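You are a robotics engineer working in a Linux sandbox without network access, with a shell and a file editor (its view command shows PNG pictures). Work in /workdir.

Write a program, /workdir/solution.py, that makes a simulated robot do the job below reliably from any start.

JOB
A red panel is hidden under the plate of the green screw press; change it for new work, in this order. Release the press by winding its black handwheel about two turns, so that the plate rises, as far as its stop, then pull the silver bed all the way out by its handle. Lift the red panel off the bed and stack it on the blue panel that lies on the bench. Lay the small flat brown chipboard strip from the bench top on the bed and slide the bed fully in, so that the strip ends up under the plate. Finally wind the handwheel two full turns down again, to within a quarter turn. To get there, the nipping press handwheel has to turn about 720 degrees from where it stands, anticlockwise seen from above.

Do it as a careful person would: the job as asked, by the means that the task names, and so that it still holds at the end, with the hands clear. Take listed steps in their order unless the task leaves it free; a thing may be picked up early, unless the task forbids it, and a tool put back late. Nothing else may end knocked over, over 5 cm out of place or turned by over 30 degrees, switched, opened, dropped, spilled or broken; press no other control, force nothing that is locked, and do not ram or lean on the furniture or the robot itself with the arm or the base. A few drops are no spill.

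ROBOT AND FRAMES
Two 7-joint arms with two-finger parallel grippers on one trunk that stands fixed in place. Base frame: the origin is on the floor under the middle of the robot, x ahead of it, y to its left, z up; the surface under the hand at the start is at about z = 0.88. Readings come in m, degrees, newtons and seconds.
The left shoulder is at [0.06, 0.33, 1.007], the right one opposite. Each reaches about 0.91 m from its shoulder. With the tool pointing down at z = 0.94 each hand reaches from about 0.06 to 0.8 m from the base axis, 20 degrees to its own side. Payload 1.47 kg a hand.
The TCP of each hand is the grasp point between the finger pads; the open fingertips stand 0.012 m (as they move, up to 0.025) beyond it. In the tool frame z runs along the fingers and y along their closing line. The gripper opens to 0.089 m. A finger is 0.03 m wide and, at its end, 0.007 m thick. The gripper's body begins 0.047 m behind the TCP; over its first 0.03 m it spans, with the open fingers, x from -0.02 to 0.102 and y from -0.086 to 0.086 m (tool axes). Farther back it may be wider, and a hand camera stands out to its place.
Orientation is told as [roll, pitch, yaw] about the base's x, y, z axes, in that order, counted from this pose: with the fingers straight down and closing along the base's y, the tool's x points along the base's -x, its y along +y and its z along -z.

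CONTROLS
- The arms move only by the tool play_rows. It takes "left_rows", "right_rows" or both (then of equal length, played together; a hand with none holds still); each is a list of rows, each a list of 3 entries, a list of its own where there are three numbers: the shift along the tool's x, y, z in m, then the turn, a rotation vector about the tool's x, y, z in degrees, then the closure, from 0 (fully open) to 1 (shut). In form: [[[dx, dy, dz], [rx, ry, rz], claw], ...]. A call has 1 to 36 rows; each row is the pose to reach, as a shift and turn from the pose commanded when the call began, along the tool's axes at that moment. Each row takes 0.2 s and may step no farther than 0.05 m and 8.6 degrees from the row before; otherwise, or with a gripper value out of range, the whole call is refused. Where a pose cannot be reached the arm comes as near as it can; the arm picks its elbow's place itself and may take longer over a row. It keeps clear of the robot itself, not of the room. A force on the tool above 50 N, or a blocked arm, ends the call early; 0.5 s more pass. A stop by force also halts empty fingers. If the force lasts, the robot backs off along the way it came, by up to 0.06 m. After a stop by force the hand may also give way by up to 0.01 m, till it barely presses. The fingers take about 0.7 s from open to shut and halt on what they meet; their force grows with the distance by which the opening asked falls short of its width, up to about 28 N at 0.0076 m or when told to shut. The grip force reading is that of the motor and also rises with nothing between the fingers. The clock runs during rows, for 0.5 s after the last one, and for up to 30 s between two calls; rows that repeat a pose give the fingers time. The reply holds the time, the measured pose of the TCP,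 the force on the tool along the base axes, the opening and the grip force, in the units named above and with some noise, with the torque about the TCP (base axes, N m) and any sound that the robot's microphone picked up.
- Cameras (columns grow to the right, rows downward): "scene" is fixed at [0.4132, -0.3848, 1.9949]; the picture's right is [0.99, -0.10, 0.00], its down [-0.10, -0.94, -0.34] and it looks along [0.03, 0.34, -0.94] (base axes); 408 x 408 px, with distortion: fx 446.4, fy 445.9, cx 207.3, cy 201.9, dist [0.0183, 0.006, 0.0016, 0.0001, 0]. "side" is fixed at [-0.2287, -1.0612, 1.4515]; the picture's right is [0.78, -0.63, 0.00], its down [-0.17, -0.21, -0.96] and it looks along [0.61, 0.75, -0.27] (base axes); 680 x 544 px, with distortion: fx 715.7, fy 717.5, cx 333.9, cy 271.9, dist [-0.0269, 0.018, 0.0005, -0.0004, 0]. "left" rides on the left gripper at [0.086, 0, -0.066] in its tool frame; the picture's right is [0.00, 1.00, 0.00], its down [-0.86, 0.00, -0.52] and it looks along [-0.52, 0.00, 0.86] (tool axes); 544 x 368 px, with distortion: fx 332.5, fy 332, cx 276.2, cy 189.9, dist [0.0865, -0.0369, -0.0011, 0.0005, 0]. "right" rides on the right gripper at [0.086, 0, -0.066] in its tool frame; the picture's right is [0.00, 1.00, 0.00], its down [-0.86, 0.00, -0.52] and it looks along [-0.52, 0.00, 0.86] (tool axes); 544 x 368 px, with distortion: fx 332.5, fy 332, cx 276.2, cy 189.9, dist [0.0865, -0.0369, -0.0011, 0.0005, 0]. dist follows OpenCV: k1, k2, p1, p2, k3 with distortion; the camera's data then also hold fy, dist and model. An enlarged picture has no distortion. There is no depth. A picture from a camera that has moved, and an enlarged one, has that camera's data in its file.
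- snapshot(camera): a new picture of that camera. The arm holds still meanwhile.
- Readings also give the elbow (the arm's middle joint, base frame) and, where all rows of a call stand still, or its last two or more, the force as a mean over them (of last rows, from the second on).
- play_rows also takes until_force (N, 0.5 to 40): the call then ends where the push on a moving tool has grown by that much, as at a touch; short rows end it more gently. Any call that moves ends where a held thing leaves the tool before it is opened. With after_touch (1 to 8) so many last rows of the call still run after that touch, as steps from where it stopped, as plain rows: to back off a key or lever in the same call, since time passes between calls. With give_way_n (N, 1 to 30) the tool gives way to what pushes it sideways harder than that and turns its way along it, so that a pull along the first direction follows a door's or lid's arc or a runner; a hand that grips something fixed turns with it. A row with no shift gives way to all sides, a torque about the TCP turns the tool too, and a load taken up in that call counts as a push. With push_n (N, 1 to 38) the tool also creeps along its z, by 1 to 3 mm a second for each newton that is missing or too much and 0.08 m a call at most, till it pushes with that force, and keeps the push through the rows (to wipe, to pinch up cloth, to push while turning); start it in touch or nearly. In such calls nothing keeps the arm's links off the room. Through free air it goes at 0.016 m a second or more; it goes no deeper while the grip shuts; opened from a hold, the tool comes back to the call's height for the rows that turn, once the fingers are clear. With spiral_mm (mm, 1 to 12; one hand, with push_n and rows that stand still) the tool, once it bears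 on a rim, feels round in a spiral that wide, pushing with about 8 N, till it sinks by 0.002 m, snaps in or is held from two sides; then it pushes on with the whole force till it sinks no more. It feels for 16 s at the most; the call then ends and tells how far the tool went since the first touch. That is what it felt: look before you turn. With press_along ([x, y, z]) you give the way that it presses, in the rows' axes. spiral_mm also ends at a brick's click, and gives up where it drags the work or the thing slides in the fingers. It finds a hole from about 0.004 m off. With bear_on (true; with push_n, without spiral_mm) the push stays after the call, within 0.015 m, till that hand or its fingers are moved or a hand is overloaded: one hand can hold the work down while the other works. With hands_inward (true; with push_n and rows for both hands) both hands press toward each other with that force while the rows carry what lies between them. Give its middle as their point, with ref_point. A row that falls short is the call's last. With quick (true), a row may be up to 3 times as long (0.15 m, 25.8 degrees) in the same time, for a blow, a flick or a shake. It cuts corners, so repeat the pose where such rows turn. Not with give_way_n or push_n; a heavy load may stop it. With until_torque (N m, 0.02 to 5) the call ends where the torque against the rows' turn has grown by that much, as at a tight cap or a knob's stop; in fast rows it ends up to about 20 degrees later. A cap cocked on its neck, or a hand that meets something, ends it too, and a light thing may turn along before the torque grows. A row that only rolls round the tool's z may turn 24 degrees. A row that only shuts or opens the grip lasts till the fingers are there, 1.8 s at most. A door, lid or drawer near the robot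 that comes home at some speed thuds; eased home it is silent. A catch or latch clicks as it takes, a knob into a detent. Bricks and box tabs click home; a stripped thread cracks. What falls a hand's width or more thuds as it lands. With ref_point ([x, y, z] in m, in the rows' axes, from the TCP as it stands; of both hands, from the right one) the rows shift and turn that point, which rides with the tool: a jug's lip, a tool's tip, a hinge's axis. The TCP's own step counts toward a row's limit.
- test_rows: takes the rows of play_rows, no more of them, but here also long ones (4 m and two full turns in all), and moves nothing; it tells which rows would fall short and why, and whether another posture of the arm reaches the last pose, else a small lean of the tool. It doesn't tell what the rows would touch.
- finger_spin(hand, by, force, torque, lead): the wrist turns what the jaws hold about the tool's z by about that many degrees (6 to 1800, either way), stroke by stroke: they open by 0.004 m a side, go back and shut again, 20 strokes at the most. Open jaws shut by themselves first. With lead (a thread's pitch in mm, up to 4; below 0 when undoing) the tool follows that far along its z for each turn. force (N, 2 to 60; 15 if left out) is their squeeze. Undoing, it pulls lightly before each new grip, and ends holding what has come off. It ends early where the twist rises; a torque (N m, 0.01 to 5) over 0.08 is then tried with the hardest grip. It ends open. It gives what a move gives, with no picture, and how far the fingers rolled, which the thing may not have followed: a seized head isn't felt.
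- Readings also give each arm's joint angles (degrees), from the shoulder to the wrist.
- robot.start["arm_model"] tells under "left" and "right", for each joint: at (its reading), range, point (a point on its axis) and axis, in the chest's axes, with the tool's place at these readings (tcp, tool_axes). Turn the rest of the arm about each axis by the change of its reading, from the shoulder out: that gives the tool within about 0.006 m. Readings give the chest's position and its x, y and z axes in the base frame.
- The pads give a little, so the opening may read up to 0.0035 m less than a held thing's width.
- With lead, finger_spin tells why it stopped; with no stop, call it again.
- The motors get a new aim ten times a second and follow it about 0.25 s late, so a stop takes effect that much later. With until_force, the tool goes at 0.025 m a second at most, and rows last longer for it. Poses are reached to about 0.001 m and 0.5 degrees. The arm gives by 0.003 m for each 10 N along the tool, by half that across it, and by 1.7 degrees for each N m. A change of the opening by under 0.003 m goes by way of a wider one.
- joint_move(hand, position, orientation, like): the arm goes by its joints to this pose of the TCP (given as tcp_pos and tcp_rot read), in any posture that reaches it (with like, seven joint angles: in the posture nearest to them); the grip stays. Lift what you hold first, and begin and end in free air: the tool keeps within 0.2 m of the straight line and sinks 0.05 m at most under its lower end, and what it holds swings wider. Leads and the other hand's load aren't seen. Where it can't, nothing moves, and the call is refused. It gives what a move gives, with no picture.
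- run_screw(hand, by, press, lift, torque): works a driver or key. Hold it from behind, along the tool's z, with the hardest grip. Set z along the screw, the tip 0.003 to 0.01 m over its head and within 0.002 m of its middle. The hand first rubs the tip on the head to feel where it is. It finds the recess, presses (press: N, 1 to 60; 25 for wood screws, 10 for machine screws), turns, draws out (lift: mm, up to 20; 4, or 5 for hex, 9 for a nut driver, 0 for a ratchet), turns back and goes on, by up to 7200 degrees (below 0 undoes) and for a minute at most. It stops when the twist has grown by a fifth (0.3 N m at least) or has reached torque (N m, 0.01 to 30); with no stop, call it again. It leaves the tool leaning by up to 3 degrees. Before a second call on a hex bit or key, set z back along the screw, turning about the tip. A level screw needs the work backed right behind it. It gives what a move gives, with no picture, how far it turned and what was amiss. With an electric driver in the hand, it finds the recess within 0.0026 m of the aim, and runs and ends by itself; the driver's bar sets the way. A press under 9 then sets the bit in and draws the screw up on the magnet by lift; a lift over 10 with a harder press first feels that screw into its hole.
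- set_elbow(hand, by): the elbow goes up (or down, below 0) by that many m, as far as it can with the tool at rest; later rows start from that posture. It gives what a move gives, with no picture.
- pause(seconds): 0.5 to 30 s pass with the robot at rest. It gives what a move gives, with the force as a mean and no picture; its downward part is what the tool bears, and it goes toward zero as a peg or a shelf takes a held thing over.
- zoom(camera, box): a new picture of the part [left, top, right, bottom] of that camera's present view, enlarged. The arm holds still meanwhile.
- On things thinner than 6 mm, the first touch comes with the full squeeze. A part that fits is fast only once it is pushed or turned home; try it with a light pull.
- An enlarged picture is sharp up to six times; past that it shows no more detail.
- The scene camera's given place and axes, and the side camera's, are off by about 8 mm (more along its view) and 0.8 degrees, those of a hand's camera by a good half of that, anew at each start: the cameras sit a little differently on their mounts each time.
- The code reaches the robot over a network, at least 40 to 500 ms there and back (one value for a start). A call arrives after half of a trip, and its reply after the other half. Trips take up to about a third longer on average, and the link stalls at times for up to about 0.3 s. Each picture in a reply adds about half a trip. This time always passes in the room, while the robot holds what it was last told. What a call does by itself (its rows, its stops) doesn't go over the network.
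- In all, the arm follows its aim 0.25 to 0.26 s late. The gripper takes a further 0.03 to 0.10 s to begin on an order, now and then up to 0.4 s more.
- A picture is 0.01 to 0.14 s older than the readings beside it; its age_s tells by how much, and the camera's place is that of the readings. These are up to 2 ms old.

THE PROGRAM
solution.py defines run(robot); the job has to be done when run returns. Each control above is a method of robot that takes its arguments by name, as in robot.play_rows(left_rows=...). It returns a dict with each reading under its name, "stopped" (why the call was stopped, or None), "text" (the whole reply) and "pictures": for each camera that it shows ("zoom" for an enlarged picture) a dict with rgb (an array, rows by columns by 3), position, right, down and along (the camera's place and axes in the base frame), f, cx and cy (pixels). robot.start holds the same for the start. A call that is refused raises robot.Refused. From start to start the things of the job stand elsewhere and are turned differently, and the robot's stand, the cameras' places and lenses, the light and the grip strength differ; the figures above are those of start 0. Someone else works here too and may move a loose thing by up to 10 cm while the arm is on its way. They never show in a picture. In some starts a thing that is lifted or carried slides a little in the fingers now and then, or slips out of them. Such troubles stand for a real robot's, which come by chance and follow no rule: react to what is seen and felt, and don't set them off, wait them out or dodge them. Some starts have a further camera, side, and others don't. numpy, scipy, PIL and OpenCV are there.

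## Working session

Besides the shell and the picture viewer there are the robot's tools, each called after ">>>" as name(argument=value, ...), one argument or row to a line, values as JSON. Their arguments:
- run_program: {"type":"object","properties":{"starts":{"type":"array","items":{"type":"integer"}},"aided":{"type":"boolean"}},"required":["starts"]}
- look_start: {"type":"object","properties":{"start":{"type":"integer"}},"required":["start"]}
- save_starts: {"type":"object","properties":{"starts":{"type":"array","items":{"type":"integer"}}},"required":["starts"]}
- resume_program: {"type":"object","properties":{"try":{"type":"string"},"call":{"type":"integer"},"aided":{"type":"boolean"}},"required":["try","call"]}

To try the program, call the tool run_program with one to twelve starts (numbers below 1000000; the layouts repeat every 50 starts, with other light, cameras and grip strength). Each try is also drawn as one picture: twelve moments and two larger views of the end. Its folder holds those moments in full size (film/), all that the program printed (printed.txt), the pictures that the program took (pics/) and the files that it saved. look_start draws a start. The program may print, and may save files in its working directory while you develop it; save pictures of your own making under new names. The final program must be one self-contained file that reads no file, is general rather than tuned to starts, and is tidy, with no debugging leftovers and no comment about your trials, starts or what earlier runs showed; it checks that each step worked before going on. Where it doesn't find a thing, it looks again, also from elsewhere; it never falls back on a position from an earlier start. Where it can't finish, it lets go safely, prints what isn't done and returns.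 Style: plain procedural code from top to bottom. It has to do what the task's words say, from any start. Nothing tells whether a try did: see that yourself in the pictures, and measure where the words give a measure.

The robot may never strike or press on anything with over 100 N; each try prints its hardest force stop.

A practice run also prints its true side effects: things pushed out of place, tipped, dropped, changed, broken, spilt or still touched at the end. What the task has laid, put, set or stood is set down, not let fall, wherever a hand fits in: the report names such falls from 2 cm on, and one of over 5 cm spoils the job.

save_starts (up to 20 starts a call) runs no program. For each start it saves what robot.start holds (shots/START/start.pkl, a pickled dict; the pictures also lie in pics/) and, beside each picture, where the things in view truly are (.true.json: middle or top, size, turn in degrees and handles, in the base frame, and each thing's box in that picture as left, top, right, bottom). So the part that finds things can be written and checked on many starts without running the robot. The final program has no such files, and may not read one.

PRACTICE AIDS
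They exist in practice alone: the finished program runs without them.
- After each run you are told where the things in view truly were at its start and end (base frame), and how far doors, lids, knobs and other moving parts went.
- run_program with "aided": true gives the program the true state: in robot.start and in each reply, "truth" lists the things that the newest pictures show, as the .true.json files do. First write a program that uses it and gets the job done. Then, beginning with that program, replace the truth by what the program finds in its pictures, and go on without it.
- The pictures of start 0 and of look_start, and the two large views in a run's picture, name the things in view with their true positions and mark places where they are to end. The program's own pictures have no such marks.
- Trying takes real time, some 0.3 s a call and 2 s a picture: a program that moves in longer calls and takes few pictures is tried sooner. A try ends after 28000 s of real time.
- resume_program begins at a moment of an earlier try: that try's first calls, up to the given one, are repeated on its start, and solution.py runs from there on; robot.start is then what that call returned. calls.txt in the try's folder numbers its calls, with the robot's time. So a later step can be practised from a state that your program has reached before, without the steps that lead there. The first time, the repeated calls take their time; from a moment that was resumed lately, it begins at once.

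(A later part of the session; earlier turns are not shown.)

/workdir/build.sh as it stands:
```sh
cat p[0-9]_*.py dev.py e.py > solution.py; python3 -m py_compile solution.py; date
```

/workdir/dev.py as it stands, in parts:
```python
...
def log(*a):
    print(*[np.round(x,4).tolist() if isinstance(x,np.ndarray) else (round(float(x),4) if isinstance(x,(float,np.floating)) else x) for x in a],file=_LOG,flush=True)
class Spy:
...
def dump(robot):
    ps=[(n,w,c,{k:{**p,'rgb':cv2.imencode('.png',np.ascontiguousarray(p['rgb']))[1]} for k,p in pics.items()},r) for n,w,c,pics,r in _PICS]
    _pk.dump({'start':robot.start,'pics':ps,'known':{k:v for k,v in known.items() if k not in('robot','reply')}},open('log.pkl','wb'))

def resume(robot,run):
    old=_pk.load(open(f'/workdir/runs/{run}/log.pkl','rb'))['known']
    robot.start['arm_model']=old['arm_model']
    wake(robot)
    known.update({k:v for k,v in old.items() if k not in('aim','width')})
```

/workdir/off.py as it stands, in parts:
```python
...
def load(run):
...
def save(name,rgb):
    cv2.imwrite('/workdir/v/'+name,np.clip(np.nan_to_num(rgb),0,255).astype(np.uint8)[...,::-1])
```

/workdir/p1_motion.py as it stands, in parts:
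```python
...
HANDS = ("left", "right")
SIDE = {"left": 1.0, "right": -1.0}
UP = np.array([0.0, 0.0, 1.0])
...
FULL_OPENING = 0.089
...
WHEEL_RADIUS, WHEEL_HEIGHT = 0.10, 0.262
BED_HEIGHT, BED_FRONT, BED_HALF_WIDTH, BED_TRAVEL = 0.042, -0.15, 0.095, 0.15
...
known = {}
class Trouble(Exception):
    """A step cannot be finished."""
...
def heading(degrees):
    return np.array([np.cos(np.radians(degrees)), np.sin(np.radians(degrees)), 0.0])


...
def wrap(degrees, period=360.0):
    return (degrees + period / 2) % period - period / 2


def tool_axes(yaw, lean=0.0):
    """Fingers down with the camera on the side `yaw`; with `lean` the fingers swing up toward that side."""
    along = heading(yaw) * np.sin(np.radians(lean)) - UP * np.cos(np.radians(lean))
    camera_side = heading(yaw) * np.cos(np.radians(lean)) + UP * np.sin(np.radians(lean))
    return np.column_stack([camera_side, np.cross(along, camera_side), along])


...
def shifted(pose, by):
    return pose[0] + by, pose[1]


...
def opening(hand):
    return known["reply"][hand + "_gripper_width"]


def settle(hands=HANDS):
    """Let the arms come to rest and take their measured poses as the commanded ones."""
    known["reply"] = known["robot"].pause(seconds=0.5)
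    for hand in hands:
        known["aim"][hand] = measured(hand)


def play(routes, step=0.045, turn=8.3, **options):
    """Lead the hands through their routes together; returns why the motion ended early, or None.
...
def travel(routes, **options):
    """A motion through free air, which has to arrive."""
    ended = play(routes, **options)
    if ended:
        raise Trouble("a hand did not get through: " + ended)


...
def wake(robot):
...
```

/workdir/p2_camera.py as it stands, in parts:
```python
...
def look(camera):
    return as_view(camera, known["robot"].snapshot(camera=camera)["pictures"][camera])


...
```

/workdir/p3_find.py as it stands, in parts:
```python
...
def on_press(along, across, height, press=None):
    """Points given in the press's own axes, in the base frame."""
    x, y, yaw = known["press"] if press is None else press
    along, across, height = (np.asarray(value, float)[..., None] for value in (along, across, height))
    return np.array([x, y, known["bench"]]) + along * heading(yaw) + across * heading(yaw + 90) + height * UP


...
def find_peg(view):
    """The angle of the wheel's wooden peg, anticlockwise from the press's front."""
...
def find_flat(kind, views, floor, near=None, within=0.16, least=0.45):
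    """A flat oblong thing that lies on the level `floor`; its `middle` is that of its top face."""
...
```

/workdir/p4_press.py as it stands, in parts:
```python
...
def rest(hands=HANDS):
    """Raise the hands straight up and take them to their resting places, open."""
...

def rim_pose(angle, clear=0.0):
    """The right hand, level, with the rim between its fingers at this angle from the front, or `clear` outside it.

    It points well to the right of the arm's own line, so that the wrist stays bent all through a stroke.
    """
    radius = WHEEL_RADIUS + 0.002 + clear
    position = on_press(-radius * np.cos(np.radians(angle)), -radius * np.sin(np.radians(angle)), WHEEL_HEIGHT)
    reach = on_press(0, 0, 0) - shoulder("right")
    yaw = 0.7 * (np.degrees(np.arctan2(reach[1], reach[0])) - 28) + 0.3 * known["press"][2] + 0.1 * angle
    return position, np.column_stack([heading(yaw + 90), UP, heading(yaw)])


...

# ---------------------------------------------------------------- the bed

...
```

```bash
cd /workdir && python3 - <<'EOF'
s=open('p4_press.py').read()
a=s.index('def rim_pose'); b=s.index('# ---------------------------------------------------------------- the bed')
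new='''def wheel_hands():
    """The hand that turns the wheel, which is the one from the farther shoulder, and the hand that watches."""
    return HANDS if known["press"][1] < -0.005 else HANDS[::-1]


def rim_pose(angle, clear=0.0):
    """The hand, level, with the rim between its fingers at this angle from the front, or `clear` outside it.

    It points straight at the press, not along its arm, so that the wrist stays well bent all through a stroke.
    """
    side = SIDE[wheel_hands()[0]]
    radius = WHEEL_RADIUS + 0.002 + clear
    position = on_press(-radius * np.cos(np.radians(angle)), -radius * np.sin(np.radians(angle)), WHEEL_HEIGHT)
    yaw = known["press"][2] + 2 * side + 0.1 * angle
    return position, np.column_stack([heading(yaw - 90 * side), -side * UP, heading(yaw)])


def wheel_standby(angle=0.0):
    return shifted(rim_pose(angle, 0.1), 0.04 * UP)


def watch_pose(aside=0.0):
    side = SIDE[wheel_hands()[1]]
    return on_press(-0.25, side * (0.16 + aside), 0.45), tool_axes(known["press"][2] - side * (31 + 150 * aside), 80)


def read_wheel():
    """Bring the count of how far the wheel has been turned up to date, from where its peg is seen."""
    hand = wheel_hands()[1]
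    for aside in (0.0, 0.05, -0.05):
        if np.linalg.norm(known["aim"][hand][0] - watch_pose(aside)[0]) > 0.01:
            travel({hand: [(*watch_pose(aside), FULL_OPENING)]})
        peg = find_peg(look(hand))
        if peg is not None:
            known["wound"] = known.get("wound", 0.0) + wrap(peg - known.get("peg", peg))
            known["peg"] = peg
            return
    raise Trouble("the handwheel's peg is not to be seen")


def angle_on_rim(hand):
    offset = on_press(0, 0, 0) - known["aim"][hand][0]
    return wrap(np.degrees(np.arctan2(offset[1], offset[0])) - known["press"][2])


def off_rim(hand):
    """The route by which the hand opens and draws straight out from the wheel."""
    position, axes = known["aim"][hand]
    if np.linalg.norm(position - on_press(0, 0, WHEEL_HEIGHT)) > WHEEL_RADIUS + 0.045:
        return []
    return [(position, axes, 0.045), (rim_pose(angle_on_rim(hand), 0.055)[0], axes)]


def take_rim(hand, angle):
    route, now = off_rim(hand), angle_on_rim(hand)
    route += [rim_pose(part, 0.055) for part in np.linspace(now, angle, int(abs(angle - now) / 15) + 2)[1:]]
    route += [rim_pose(angle, 0.025), rim_pose(angle, 0.008), rim_pose(angle), (*rim_pose(angle), 0.012)]
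    return play({hand: route}) is None and 0.012 < opening(hand) < 0.024


def feel_for_stop(hand, last):
    """Turn the held wheel slowly on, up to the angle `last`; True where it is held up twice at the same place."""
    while last - angle_on_rim(hand) > 3:
        begun = angle_on_rim(hand)
        ended = play({hand: [rim_pose(angle) for angle in np.arange(begun + 2, last + 0.1, 2.0)]}, until_force=14)
        if not ended or "force" not in ended:
            return False
        if angle_on_rim(hand) - begun < 2.5:
            return True
    return False


def wind(degrees, to_stop):
    """Turn the wheel by its rim, stroke by stroke, by `degrees` anticlockwise, and on to its stop if asked.

    The strokes keep to the front of the wheel, where the lower finger is clear of the press's crossbar.
    """
    hand, watcher = wheel_hands()
    way = np.sign(degrees)
    first, last = -40 * way, 40 * way
    rest()
    travel({watcher: [(*watch_pose(), FULL_OPENING)], hand: [(*wheel_standby(), 0.045)]})
    read_wheel()
    goal = known["wound"] + degrees
    at_stop, idle = False, 0
    while not (at_stop if to_stop else way * (goal - known["wound"]) < 8):
        before = known["wound"]
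        remaining = way * (goal - before)
        if idle == 4 or remaining < -120:
            raise Trouble("the handwheel does not turn as it should")
        start = first
        if abs(wrap(known["peg"] - start)) < 33:
            start = known["peg"] + 33 * way
        span = float(np.clip(remaining - 10 * to_stop, 0, way * (last - start)))
        if take_rim(hand, start):
            angles = start + way * np.linspace(0, span, int(span / 12) + 2)[1:]
            ended = play({hand: [rim_pose(angle) for angle in angles]}) if span > 0 else None
            if to_stop and not ended:
                at_stop = feel_for_stop(hand, min(last, start + span + 36))
        read_wheel()
        at_stop = at_stop and way * (goal - known["wound"]) < 45
        idle = idle + 1 if way * (known["wound"] - before) < 4 else 0
    travel({hand: off_rim(hand) + [wheel_standby(angle_on_rim(hand)), wheel_standby()]})
    read_wheel()
    if abs(goal - known["wound"]) > (120 if to_stop else 30):
        raise Trouble("the handwheel did not stay where it was turned to")
    rest()


'''
s=s[:a]+new+s[b:]
open('p4_press.py','w').write(s)
EOF
cat > t7.py <<'EOF'
exec(open('off.py').read())
for run in ('012_start13','012_start21','012_start10','010_start9'):
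    d,V=load(run); known.update({k:v for k,v in d['known'].items()})
    vs=V[-2:]
    t=time.time(); r=find_flat('red',vs,known['bench']+BED_HEIGHT,on_press(-.15,0,0),0.06); 
    print(run,r,[ (x['centre'],x['yaw']) for x in vs[0]['truth'] if 'panel' in x['name'] and x['centre'][2]>.92],time.time()-t)
    for v in vs: print('   ',find_flat('red',[v],known['bench']+BED_HEIGHT,on_press(-.15,0,0),0.06))
EOF
python3 t7.py; cat runs/012_start21/calls.txt | tail -5
```

```text
012_start13 {'middle': array([0.6439, 0.0193, 0.9316]), 'yaw': np.float64(-89.9995664734657), 'size': (0.16, 0.11, 0.01), 'clear': 1.0, 'share': np.float64(0.6940298507462687)} [([0.645, 0.02, 0.927], -90.0)] 0.22498035430908203
    {'middle': array([0.6449, 0.0192, 0.9316]), 'yaw': np.float64(89.81191505054647), 'size': (0.16, 0.11, 0.01), 'clear': 0.9995169739782874, 'share': np.float64(0.5149253731343284)}
    {'middle': array([0.6448, 0.0202, 0.9316]), 'yaw': np.float64(89.99913093924161), 'size': (0.16, 0.11, 0.01), 'clear': 1.0, 'share': np.float64(0.4925373134328358)}
012_start21 {'middle': array([0.6445, 0.0198, 0.9317]), 'yaw': np.float64(89.99991690583073), 'size': (0.16, 0.11, 0.01), 'clear': 1.0, 'share': np.float64(0.7014925373134329)} [([0.645, 0.02, 0.927], -90.0)] 0.16533184051513672
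    {'middle': array([0.6442, 0.0202, 0.9317]), 'yaw': np.float64(89.83630248704372), 'size': (0.16, 0.11, 0.01), 'clear': 1.0, 'share': np.float64(0.5373134328358209)}
    {'middle': array([0.6445, 0.0195, 0.9317]), 'yaw': np.float64(-89.99872613888945), 'size': (0.16, 0.11, 0.01), 'clear': 1.0, 'share': np.float64(0.5074626865671642)}
012_start10 {'middle': array([ 0.6448, -0.1305,  0.9312]), 'yaw': np.float64(89.86845314496972), 'size': (0.16, 0.11, 0.01), 'clear': 1.0, 'share': np.float64(0.6865671641791045)} [([0.645, -0.13, 0.927], -90.0)] 0.17363953590393066
    {'middle': array([ 0.6444, -0.1296,  0.9312]), 'yaw': np.float64(89.37305653325035), 'size': (0.16, 0.11, 0.01), 'clear': 0.9987571213457844, 'share': np.float64(0.5149253731343284)}
    {'middle': array([ 0.6445, -0.1303,  0.9312]), 'yaw': np.float64(-89.97524738344418), 'size': (0.16, 0.11, 0.01), 'clear': 1.0, 'share': np.float64(0.4701492537313433)}
010_start9 {'middle': array([0.6452, 0.0691, 0.932 ]), 'yaw': np.float64(-89.99863137078975), 'size': (0.16, 0.11, 0.01), 'clear': 0.9978164810836064, 'share': np.float64(1.0)} [([0.645, 0.07, 0.927], -90.0)] 0.18276000022888184
    {'middle': array([0.645 , 0.0698, 0.932 ]), 'yaw': np.float64(89.78609211396227), 'size': (0.16, 0.11, 0.01), 'clear': 0.9995999696737943, 'share': np.float64(0.6791044776119403)}
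    {'middle': array([0.6455, 0.0694, 0.932 ]), 'yaw': np.float64(-89.99424046878477), 'size': (0.16, 0.11, 0.01), 'clear': 0.9958201015533549, 'share': np.float64(0.6716417910447762)}
60 135.3 s snapshot
61 138.8 s play_rows
62 141.6 s play_rows
63 141.7 s snapshot
64 141.9 s snapshot
```

```bash
cd /workdir && cat > e.py <<'EOF'
GRIP=0.03
def edge_pose(hand, middle, line, half, lean, gap):
    outward = SIDE[hand]*heading(line)
    s,c=np.sin(np.radians(lean)),np.cos(np.radians(lean))
    along = -outward*s - UP*c
    camera_side = heading(line-90)
    axes = np.column_stack([camera_side, np.cross(along,camera_side), along])
    contact = middle + (half+gap)*outward + UP*(0.002 + 0.007*s)
    return contact - GRIP/2*(outward*c-UP*s) - 0.0247*along, axes
def both(middle,line,half,leans,gap): return {h:edge_pose(h,middle,line,half,l,gap) for h,l in zip(HANDS,leans)}
def route(*ps): return {h:[p[h] for p in ps] for h in HANDS}
def run(robot):
    robot=Spy(robot); resume(robot,'012_start21') if False else None
    old=_pk.load(open('/workdir/runs/012_start21/log.pkl','rb'))['known']
    robot.start=robot.pause(seconds=0.5); robot.start['arm_model']=old['arm_model']
    wake(robot); known.update({k:v for k,v in old.items() if k not in('aim','width')})
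    try:
        red=find_flat('red',[look(h) for h in HANDS],known['bench']+BED_HEIGHT,on_press(-.15,0,0),0.06)
        m=red['middle']-0.01*UP; line=red['yaw']%180; L=(20,20)
        a=both(m+0.04*UP,line,.08,L,.006)
        travel({h:[(*a[h],GRIP)] for h in HANDS})
        play(route(both(m,line,.08,L,.006)),step=.005,until_force=6)
        for gap in (.002,0,-.001,-.002,-.003,-.004):
            p=both(m,line,.08,L,gap); play(route(p,p,p)); log('gap',gap)
        p=both(m+0.015*UP,line,.08,L,gap); play(route(p,p,p),step=.005)
        for h in HANDS: look(h)
        look('scene')
        goal=np.array([.40,-.13,known['bench']])
        ps=[both(m+0.02*UP+t*(goal-m)*[1,1,0],line+45*t,.08,L,gap) for t in np.linspace(0,1,16)]
        play(route(*ps))
        for h in HANDS: look(h)
        play(route(both(goal+0.008*UP,line+45,.08,L,gap)),step=.012)
        play(route(both(goal-0.004*UP,line+45,.08,L,gap)),step=.002,until_force=3)
        settle(())
        z=known['aim']['left'][0][2]-both(goal,line+45,.08,L,gap)['left'][0][2]; log('z',z)
        play(route(both(goal+z*UP,line+45,.08,L,.006),both(goal+.05*UP,line+45,.08,L,.012)),step=.005)
        for h in HANDS: look(h)
    finally: dump(robot)
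EOF
python3 - <<'EOF'
s=open('/workdir/dev.py').read()
s=s[:s.index('def resume')]+'''def resume(robot,run):
    old=_pk.load(open(f'/workdir/runs/{run}/log.pkl','rb'))['known']
    robot.start=robot.pause(seconds=0.5); robot.start['arm_model']=old['arm_model']
    wake(robot); known.update({k:v for k,v in old.items() if k not in('aim','width')})
'''
open('/workdir/dev.py','w').write(s)
EOF
sh build.sh
```

```text
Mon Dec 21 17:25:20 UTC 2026
```

>>> resume_program(
  try="012_start21",
  call=64,
  aided=true,
)

```text
start 21: the program crashed; ended at 137 s after 3 calls; force stops 1, the hardest at 50 N; side effects: none; picture: runs/013_start21/film.png
truly, at the start (base frame, m): nipping press handwheel middle [0.783, 0.02, 1.146], turned to 719.6 degrees (shut 0.0, open 1080.0); nipping press bed middle [0.757, 0.02, 0.917], slid to 0.0 (shut 0.0, open 0.15); paper-faced lid panel middle [0.384, -0.369, 0.885], turned 155.0 degrees; chipboard offcut middle [0.382, 0.153, 0.882], turned -46.0 degrees
truly, at the end (base frame, m): nipping press handwheel middle [0.789, 0.009, 1.146], turned to 300.4 degrees (shut 0.0, open 1080.0); nipping press bed middle [0.757, 0.02, 0.917], slid to 0.0 (shut 0.0, open 0.15); paper-faced lid panel middle [0.384, -0.369, 0.885], turned 155.0 degrees; chipboard offcut middle [0.382, 0.153, 0.882], turned -46.0 degrees; paper-faced lid panel middle [0.616, 0.24, 0.885], turned 0.0 degrees; nipping press platen middle [0.795, 0.02, 0.965], slid to 0.0075 (shut 0.0, open 0.027); foil press switch middle [0.733, 0.385, 1.108], turned to -8.0 degrees (shut -8.0, open 8.0); panels drawer middle [0.434, 0.117, 0.749], slid to 0.0 (shut 0.0, open 0.34); foil press dial middle [0.728, 0.462, 1.108], turned to -60.0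 degrees (shut -60.0, open 60.0); foil press lever middle [0.83, 0.333, 1.26], turned to -0.0 degrees (shut 0.0, open 60.0); hot foil head middle [0.795, 0.424, 1.008], slid to -0.0 (shut 0.0, open 0.04); foil press bed middle [0.757, 0.43, 0.917], slid to 0.0 (shut 0.0, open 0.15); brush pot middle [0.92, 0.25, 0.929], turned -90.0 degrees; paste brush middle [0.73, -0.335, 0.888], turned 0.0 degrees; starch paste tub middle [0.86, -0.22, 0.895], turned -90.0 degrees; sanding block middle [0.67, -0.42, 0.895], turned 0.0 degrees
truly, parts that move: nipping press handwheel turns from 0 (shut) to 1080 (open) degrees: 719.6 at the start, 300.4 to 719.6 on the way, 300.4 at the end; nipping press bed slides from 0 (shut) to 150 (open) mm: 0 at the start, 0 to 0 on the way, 0 at the end; foil press switch turns from -8 (shut) to 8 (open) degrees: -8 at the start, -8 to -8 on the way, -8 at the end; foil press dial turns from -60 (shut) to 60 (open) degrees: -60 at the start, -60 to -60 on the way, -60 at the end; foil press lever turns from 0 (shut) to 60 (open) degrees: -0 at the start, -0 to -0 on the way, -0 at the end; hot foil head slides from 0 (shut) to 40 (open) mm: -0 at the start, -0 to -0 on the way, -0 at the end; panels drawer slides from 0 (shut) to 340 (open) mm: 0 at the start, 0 to 0 on the way, 0 at the end; nipping press platen slides from 0 (shut) to 27 (open) mm: 18 at the start, 7.5 to 18 on the way, 7.5 at the end
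Traceback (most recent call last):
  File "solution.py", line 763, in run
    m=red['middle']-0.01*UP; line=red['yaw']%180; L=(20,20)
      ~~~^^^^^^^^^^
TypeError: 'NoneType' object is not subscriptable
```

```bash
cd /workdir; ls runs/013_start21 runs/013_start21/film; cat runs/013_start21/calls.txt | head -80 | paste - - - - ; cat runs/013_start21/log.txt | cut -c1-200; sed -n 11,45p runs/012_start21/log.txt | grep -v snapshot| cut -c1-170
```

```text
runs/013_start21:
calls.txt
film
film.png
log.pkl
log.txt
pics
printed.txt
solution.py

runs/013_start21/film:
00_0s.png
01_20s.png
02_28s.png
03_43s.png
04_56s.png
05_64s.png
06_79s.png
07_86s.png
08_102s.png
09_116s.png
10_123s.png
11_137s.png
1 3.6 s joint_move	2 7.3 s joint_move	3 7.4 s snapshot	4 7.6 s snapshot
5 9.5 s play_rows	6 9.6 s snapshot	7 9.8 s snapshot	8 11.6 s play_rows
9 11.6 s snapshot	10 11.8 s snapshot	11 20.1 s play_rows	12 23.4 s play_rows
13 23.6 s snapshot	14 27.6 s play_rows	15 30.1 s play_rows	16 30.3 s snapshot
17 35.1 s play_rows	18 37.1 s play_rows	19 37.2 s snapshot	20 42.7 s play_rows
21 44.6 s play_rows	22 44.8 s snapshot	23 50.2 s play_rows	24 52.2 s play_rows
25 52.3 s snapshot	26 56.3 s play_rows	27 57.5 s play_rows	28 57.6 s snapshot
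29 63.8 s play_rows	30 65.9 s play_rows	31 66.0 s snapshot	32 71.5 s play_rows
33 73.5 s play_rows	34 74.1 s snapshot	35 78.7 s play_rows	36 80.6 s play_rows
37 80.8 s snapshot	38 85.7 s play_rows	39 87.8 s play_rows	40 88.0 s snapshot
41 93.0 s play_rows	42 94.3 s play_rows	43 96.6 s play_rows	44 96.7 s snapshot
45 101.8 s play_rows	46 106.0 s play_rows	47 106.2 s snapshot	48 109.1 s play_rows
49 109.2 s snapshot	50 113.0 s play_rows	51 115.8 s play_rows	52 116.0 s snapshot
53 117.7 s play_rows	54 119.5 s play_rows	55 120.7 s play_rows	56 123.3 s play_rows
57 126.2 s play_rows	58 127.6 s play_rows	59 128.8 s play_rows	60 128.9 s snapshot
61 132.2 s play_rows	62 135.1 s play_rows	63 135.1 s snapshot	64 135.3 s snapshot
65 136.6 s pause	66 136.7 s snapshot	67 136.9 s snapshot	
1 t=136.6 _run_module_as_main pause {'seconds': 0.5}
2 t=None look snapshot {'camera': 'left'}
3 t=None look snapshot {'camera': 'right'}
press [0.7956, 0.0199, 0.0088] 0.8797
11 t=22.4 wind>rest   | l n=5 p=[0.4215,0.3,1.2206] F=[-0.2,1.1,-0.8] w=0.0888 g=0.0 q=[6,-36,0,115,-2,75,6] | r n=5 p=[0.4191,-0.3006,1.2201] F=[0.1,-0.3,-0.1] w=0.0887 
12 t=26.5 wind   | l n=13 p=[0.5442,0.1792,1.3306] F=[-0.5,0.2,-0.7] w=0.0888 g=0.1 q=[47,-33,-23,128,18,3,-31] | r n=13 p=[0.5993,-0.0319,1.1825] F=[-0.9,-0.2,0.5] w=0.0
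    true wheel 719.6 known before None
14 t=30.7 wind>take_rim   | r n=9 p=[0.7146,0.0851,1.142] F=[-0.4,0.1,0.9] w=0.018 g=19.6 q=[8,42,53,81,-130,70,17]
15 t=33.2 wind   | r n=7 p=[0.7165,-0.0434,1.142] F=[0.6,3.0,1.9] w=0.0176 g=23.6 q=[-18,23,55,103,-136,47,35]
    true wheel 635.5 known before 0.0
17 t=38.4 wind>take_rim   | r n=13 p=[0.7145,0.0849,1.1421] F=[-0.3,-0.3,-0.4] w=0.018 g=20.3 q=[7,42,54,81,-130,71,17]
18 t=40.9 wind   | r n=7 p=[0.7163,-0.0424,1.142] F=[1.8,5.0,0.6] w=0.0177 g=22.7 q=[-20,24,58,103,-137,47,34]
    true wheel 551.4 known before 83.0
20 t=46.5 wind>take_rim   | r n=13 p=[0.7139,0.0857,1.1421] F=[-1.8,1.3,0.0] w=0.018 g=23.1 q=[7,43,55,81,-131,71,17]
21 t=48.5 wind   | r n=7 p=[0.7171,-0.043,1.142] F=[1.0,4.2,0.8] w=0.0173 g=22.6 q=[-21,24,59,103,-137,47,34]
    true wheel 467.1 known before 168.0
23 t=54.4 wind>take_rim   | r n=13 p=[0.7152,0.0847,1.142] F=[0.0,0.1,0.3] w=0.0173 g=19.6 q=[7,43,54,81,-131,71,17]
24 t=56.3 wind   | r n=7 p=[0.6893,-0.0037,1.1421] F=[0.3,3.6,-0.4] w=0.0173 g=16.9 q=[-16,24,61,104,-133,55,31]
    > stopped in row 7 (right hand): the held thing left the tool; the commanded pose is now the measured one
    true wheel 410.7 known before 261.0
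26 t=60.9 wind>take_rim   | r n=10 p=[0.7001,0.0486,1.142] F=[-0.3,0.4,2.2] w=0.0173 g=19.6 q=[-2,35,58,92,-130,67,22]
27 t=63.0 wind   | r n=5 p=[0.7194,-0.0379,1.142] F=[12.3,15.1,1.5] w=0.0173 g=22.7 q=[-21,26,60,102,-138,48,33]
    true wheel 356.3 known before 308.0
29 t=69.0 wind>take_rim   | r n=13 p=[0.7173,0.0819,1.142] F=[2.6,-1.5,-0.3] w=0.0173 g=18.9 q=[6,43,55,81,-131,71,17]
30 t=71.0 wind   | r n=7 p=[0.7176,-0.0411,1.1421] F=[5.5,8.4,0.9] w=0.0173 g=19.9 q=[-22,26,61,103,-138,48,33]
    true wheel 276.8 known before 363.0
32 t=76.4 wind>take_rim   | r n=13 p=[0.7175,0.0814,1.142] F=[0.3,-0.2,2.3] w=0.0173 g=19.5 q=[6,43,56,81,-132,72,17]
33 t=78.4 wind   | r n=7 p=[0.7181,-0.0402,1.1421] F=[6.9,11.1,1.3] w=0.0173 g=22.3 q=[-23,26,62,103,-138,48,32]
    true wheel 197.3 known before 441.0
35 t=84.3 wind>take_rim   | r n=13 p=[0.7169,0.0818,1.1419] F=[0.7,0.0,3.1] w=0.0173 g=19.5 q=[5,44,57,81,-133,72,16]
```

View /workdir/runs/013_start21/film.png

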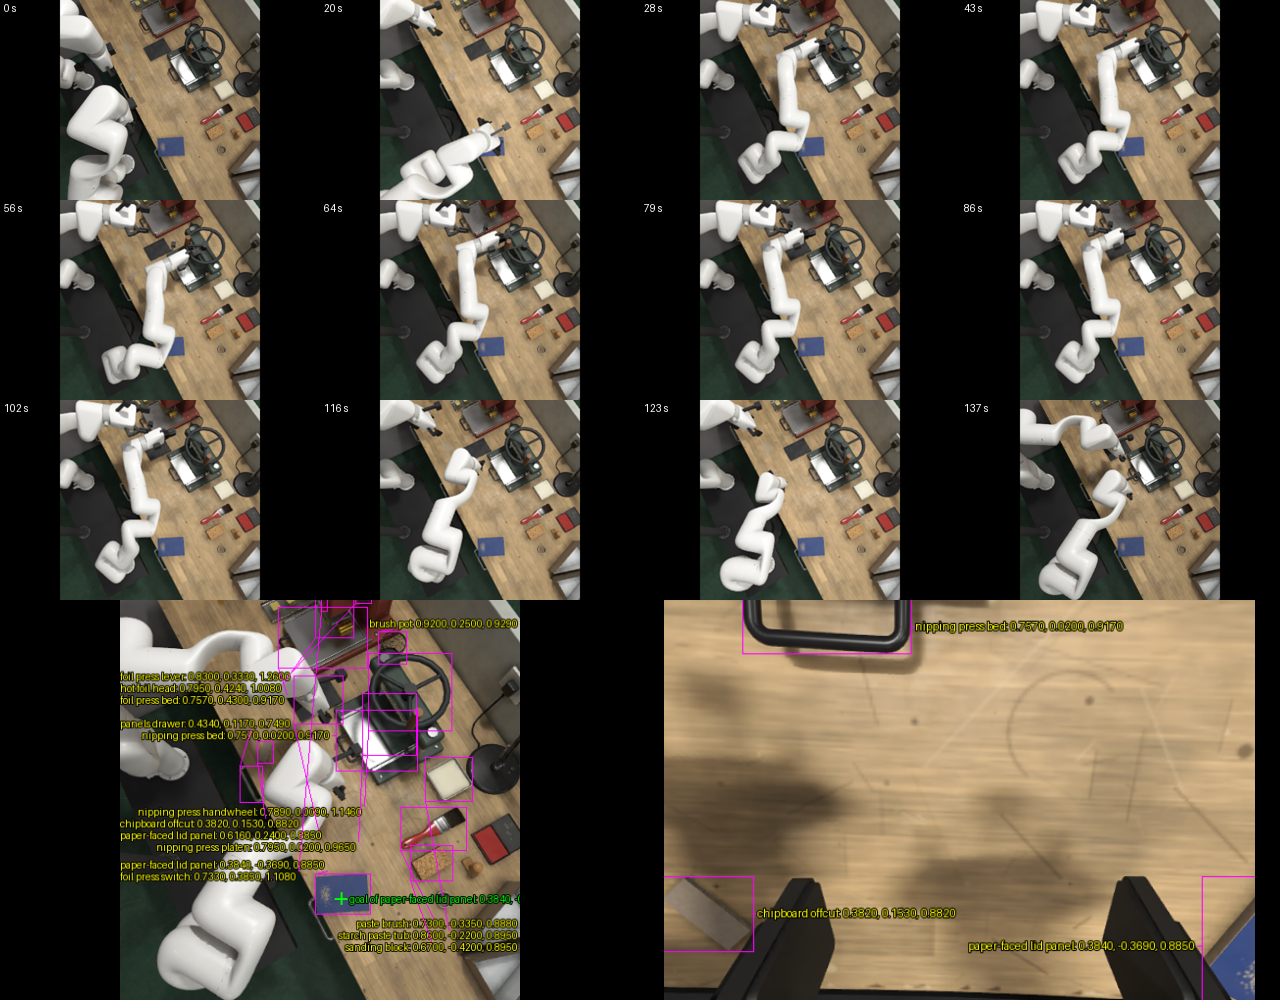

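```bash
cd /workdir
python3 - <<'EOF'
s=open('/workdir/e.py').read()
a=s.index('    robot=Spy(robot); resume'); b=s.index('    try:')
s=s[:a]+"    robot=Spy(robot); resume(robot,'012_start13')\n"+s[b:]
s=s.replace('[.40,-.13,','[.42,-.19,')
open('/workdir/e.py','w').write(s)
EOF
sh build.sh
```

```text
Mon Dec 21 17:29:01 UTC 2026
```

>>> resume_program(
  try="012_start13",
  call=64,
  aided=true,
)

```text
start 13: the program ran to its end; ended at 184 s after 24 calls; force stops 0; side effects: none; picture: runs/014_start13/film.png
truly, at the start (base frame, m): nipping press handwheel middle [0.783, 0.02, 1.146], turned to 719.6 degrees (shut 0.0, open 1080.0); nipping press bed middle [0.757, 0.02, 0.917], slid to 0.0 (shut 0.0, open 0.15); paper-faced lid panel middle [0.795, 0.02, 0.927], turned -90.0 degrees; paper-faced lid panel middle [0.509, 0.046, 0.885], turned 75.0 degrees; chipboard offcut middle [0.404, 0.377, 0.882], turned -136.0 degrees
truly, at the end (base frame, m): nipping press handwheel middle [0.783, 0.02, 1.146], turned to 1.8 degrees (shut 0.0, open 1080.0); nipping press bed middle [0.607, 0.02, 0.917], slid to 0.15 (shut 0.0, open 0.15); paper-faced lid panel middle [0.417, -0.187, 0.885], turned -45.0 degrees; paper-faced lid panel middle [0.509, 0.046, 0.885], turned 75.0 degrees; chipboard offcut middle [0.404, 0.377, 0.882], turned -136.0 degrees; nipping press bed plate top [0.645, 0.02, 0.922], turned -90.0 degrees; sanding block middle [0.67, -0.42, 0.895], turned 0.0 degrees; tape drawer middle [0.434, -0.418, 0.749], slid to 0.0 (shut 0.0, open 0.34); paste brush middle [0.73, -0.335, 0.888], turned 0.0 degrees; empty tape core middle [0.645, -0.53, 0.889], turned -90.0 degrees; panels drawer middle [0.434, 0.117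, 0.749], slid to 0.0 (shut 0.0, open 0.34); rubber stamp middle [0.77, -0.49, 0.919], turned -90.0 degrees; starch paste tub middle [0.86, -0.22, 0.895], turned -90.0 degrees; nipping press platen middle [0.795, 0.02, 0.973], slid to 0.0 (shut 0.0, open 0.027)
truly, parts that move: nipping press handwheel turns from 0 (shut) to 1080 (open) degrees: 719.6 at the start, -0 to 719.6 on the way, 1.8 at the end; nipping press bed slides from 0 (shut) to 150 (open) mm: 0 at the start, 0 to 150 on the way, 150 at the end; foil press switch turns from -8 (shut) to 8 (open) degrees: -8 at the start, -8 to -8 on the way, -8 at the end; foil press dial turns from -60 (shut) to 60 (open) degrees: -60 at the start, -60 to -60 on the way, -60 at the end; foil press lever turns from 0 (shut) to 60 (open) degrees: -0 at the start, -0 to -0 on the way, -0 at the end; hot foil head slides from 0 (shut) to 40 (open) mm: -0 at the start, -0 to -0 on the way, -0 at the end; panels drawer slides from 0 (shut) to 340 (open) mm: 0 at the start, 0 to 0 on the way, 0 at the end; nipping press platen slides from 0 (shut) to 27 (open) mm: 18 at the start, 0 to 18 on the way, 0 at the end
```

```bash
cd /workdir; sed -E 's/_run_module_as_main//' runs/014_start13/log.txt | cut -c1-260
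```

```text
1 t=151.2 resume pause {'seconds': 0.5}
2 t=None look snapshot {'camera': 'left'}
3 t=None look snapshot {'camera': 'right'}
4 t=154.9    | l n=4 p=[0.6439,0.1014,0.9946] F=[-0.4,0.8,0.0] w=0.0297 g=0.1 q=[2,26,15,80,13,67,12] | r n=4 p=[0.6435,-0.0592,0.9944] F=[0.4,0.1,-0.6] w=0.0295 g=0.1 q=[1,30,23,77,7,66,19]
5 t=158.1   {'until_force': 6} | l n=8 p=[0.645,0.1014,0.9534] F=[0.3,0.3,-0.6] w=0.0297 g=0.0 q=[2,28,15,85,13,62,10] | r n=8 p=[0.6437,-0.0592,0.9552] F=[-0.9,0.3,-0.4] w=0.0295 g=0.0 q=[1,31,23,82,8,61,17]
6 t=159.5    | l n=3 p=[0.6452,0.0963,0.9535] F=[-0.04,0.17,-0.01] w=0.0297 g=0.1 q=[3,28,15,85,13,62,11] | r n=3 p=[0.6443,-0.0554,0.9553] F=[-0.01,-0.1,-0.2] w=0.0295 g=0.1 q=[2,31,23,82,7,61,18]
gap 0.002
7 t=160.9    | l n=3 p=[0.6455,0.0942,0.9533] F=[0.08,0.83,-0.08] w=0.0297 g=0.3 q=[3,28,15,84,13,62,11] | r n=3 p=[0.6438,-0.0535,0.9544] F=[-0.13,-0.66,0.05] w=0.0303 g=0.7 q=[2,31,23,81,7,61,18]
gap 0
8 t=162.3    | l n=3 p=[0.6455,0.0941,0.9534] F=[0.06,1.79,-0.14] w=0.0299 g=1.4 q=[3,28,15,84,13,62,11] | r n=3 p=[0.6441,-0.0529,0.9552] F=[-0.28,-1.76,-0.89] w=0.0303 g=1.0 q=[2,31,23,81,7,61,18]
gap -0.001
9 t=163.8    | l n=3 p=[0.6452,0.0937,0.9534] F=[0.43,3.21,0.08] w=0.0305 g=1.7 q=[3,28,15,84,12,62,11] | r n=3 p=[0.6436,-0.0529,0.9551] F=[-0.25,-3.12,-0.67] w=0.0306 g=2.4 q=[2,31,23,81,7,61,18]
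gap -0.002
10 t=165.2    | l n=3 p=[0.6458,0.0937,0.9534] F=[0.13,4.23,0.29] w=0.0305 g=1.8 q=[3,28,15,84,12,62,11] | r n=3 p=[0.6442,-0.0528,0.9549] F=[-0.38,-3.75,-0.26] w=0.0306 g=1.9 q=[2,31,22,81,7,61,18]
gap -0.003
11 t=166.6    | l n=3 p=[0.6458,0.0937,0.9534] F=[0.86,4.69,0.39] w=0.0305 g=2.2 q=[3,28,15,84,12,62,11] | r n=3 p=[0.6451,-0.0527,0.9544] F=[-0.66,-4.95,-0.67] w=0.0309 g=2.5 q=[2,32,22,81,7,61,18]
gap -0.004
12 t=168.4    | l n=5 p=[0.646,0.0935,0.968] F=[0.13,5.05,-0.94] w=0.0305 g=2.1 q=[3,28,15,82,12,64,12] | r n=5 p=[0.6441,-0.053,0.9706] F=[-0.23,-4.74,-0.33] w=0.0309 g=2.0 q=[2,31,22,79,7,63,19]
13 t=None look snapshot {'camera': 'left'}
14 t=None look snapshot {'camera': 'right'}
15 t=None look snapshot {'camera': 'scene'}
16 t=173.9    | l n=16 p=[0.3676,-0.138,0.9712] F=[-4.2,5.8,-0.4] w=0.0312 g=3.7 q=[32,5,25,117,-9,39,109] | r n=16 p=[0.4708,-0.2405,0.9762] F=[4.4,-5.8,1.1] w=0.0313 g=3.4 q=[-18,0,22,114,15,78,-45]
17 t=None look snapshot {'camera': 'left'}
18 t=None look snapshot {'camera': 'right'}
19 t=176.8    | l n=5 p=[0.3705,-0.1407,0.9212] F=[0.4,0.1,0.5] w=0.0295 g=0.1 q=[33,9,24,120,-14,31,112] | r n=5 p=[0.4682,-0.2371,0.922] F=[0.9,-0.3,-0.2] w=0.0295 g=0.1 q=[-17,3,23,120,14,70,-46]
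20 t=178.2   {'until_force': 3} | l n=6 p=[0.3712,-0.1398,0.9203] F=[-1.1,0.8,-0.6] w=0.0295 g=0.0 q=[33,9,24,120,-14,31,113] | r n=6 p=[0.4687,-0.2383,0.9187] F=[-0.5,0.7,1.4] w=0.0301 g=0.1 q=[-17,3,23,120,14,69,-46]
    > stopped in row 3 (left hand): the force on the tool changed by as much as was asked; the commanded pose now lies on the row's line, as far along as the tool got
21 t=179.5 settle pause {'seconds': 0.5}
z 0.008
22 t=182.9    | l n=12 p=[0.3583,-0.1291,0.9618] F=[0.3,-0.1,0.0] w=0.0295 g=0.1 q=[33,3,25,121,-10,36,110] | r n=12 p=[0.4807,-0.2506,0.9632] F=[0.1,-0.2,0.1] w=0.0297 g=0.0 q=[-18,2,21,113,14,77,-46]
23 t=None look snapshot {'camera': 'left'}
24 t=None look snapshot {'camera': 'right'}
```

View /workdir/runs/014_start13/film.png

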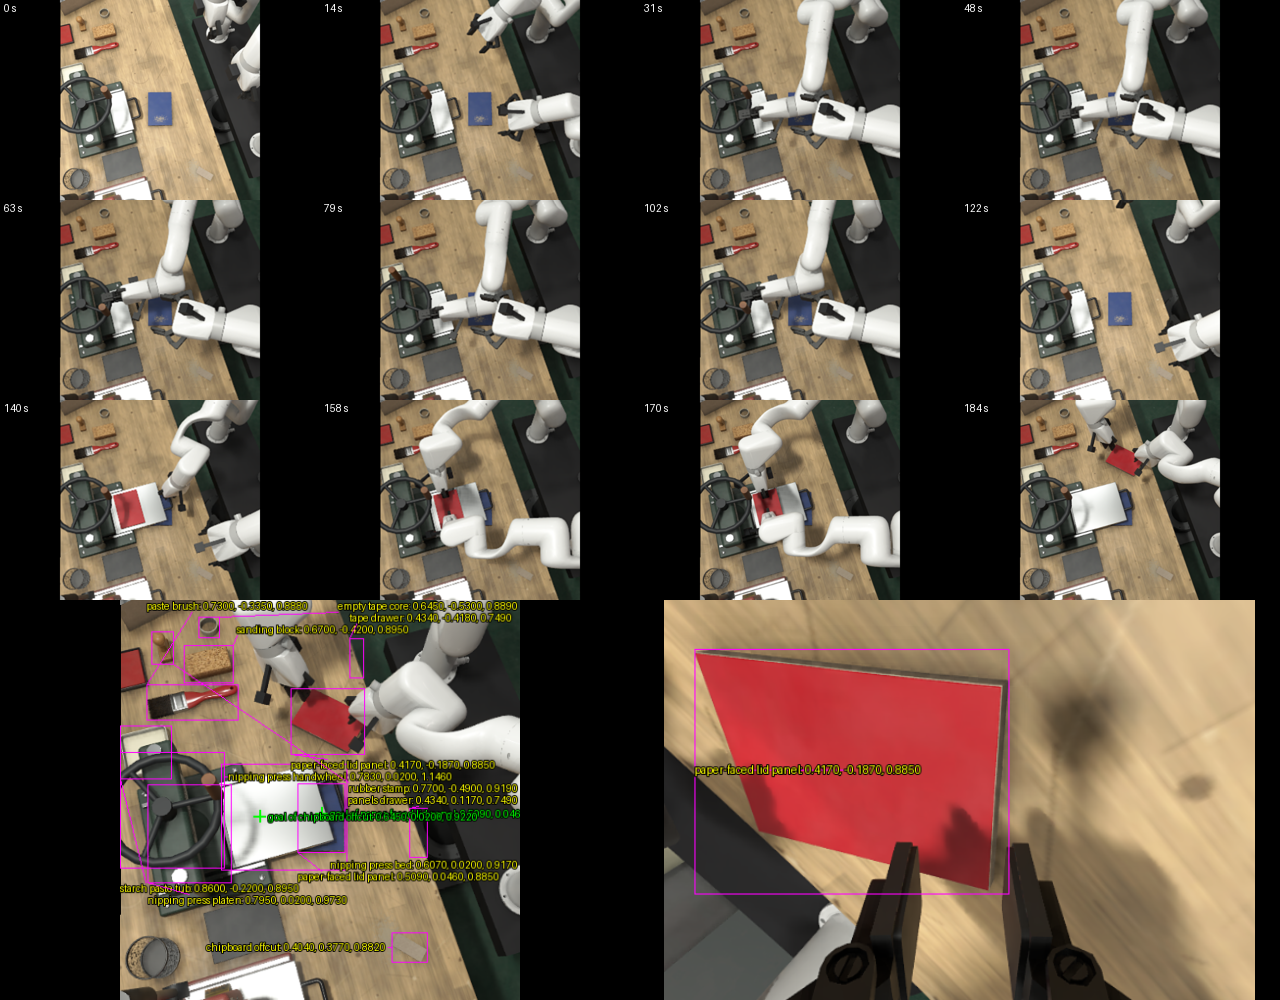

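```bash
cd /workdir && ls runs/014_start13/pics | tail -20 | grep png; python3 - <<'EOF'
exec(open('off.py').read())
d,V=load('014_start13')
for v in V: print(v['n'],v['camera'],[(t['centre'],t['yaw'],t.get('tilt'),t.get('foot_top_z')) for t in v['truth'] if 'panel' in t['name'] and 'yaw' in t and abs(t['centre'][0]-.509)>.002 and t['centre'][1]<.2])
ims=[v['rgb'] for v in V if v['n'] in (13,14,17,18)]
save('m.png',np.vstack([np.hstack(ims[:2]),np.hstack(ims[2:])]))
EOF
```

```text
083_right.png
085_left.png
086_right.png
098_left.png
099_right.png
100_scene.png
102_left.png
103_right.png
109_left.png
110_right.png
2 left [([0.645, 0.02, 0.927], -90.0, 0, [0.922, 0.932])]
3 right [([0.645, 0.02, 0.927], -90.0, 0, [0.922, 0.932])]
13 left [([0.646, 0.02, 0.943], -90.0, 0, [0.937, 0.948])]
14 right [([0.646, 0.02, 0.943], -90.0, 0, [0.937, 0.948])]
15 scene [([0.646, 0.02, 0.943], -90.0, 0, [0.937, 0.948])]
17 left [([0.419, -0.189, 0.943], -44.0, 15, [0.922, 0.964])]
18 right [([0.419, -0.189, 0.943], -44.0, 15, [0.922, 0.964])]
23 left [([0.417, -0.187, 0.885], -45.0, 0, [0.88, 0.89])]
24 right [([0.417, -0.187, 0.885], -45.0, 0, [0.88, 0.89])]
```

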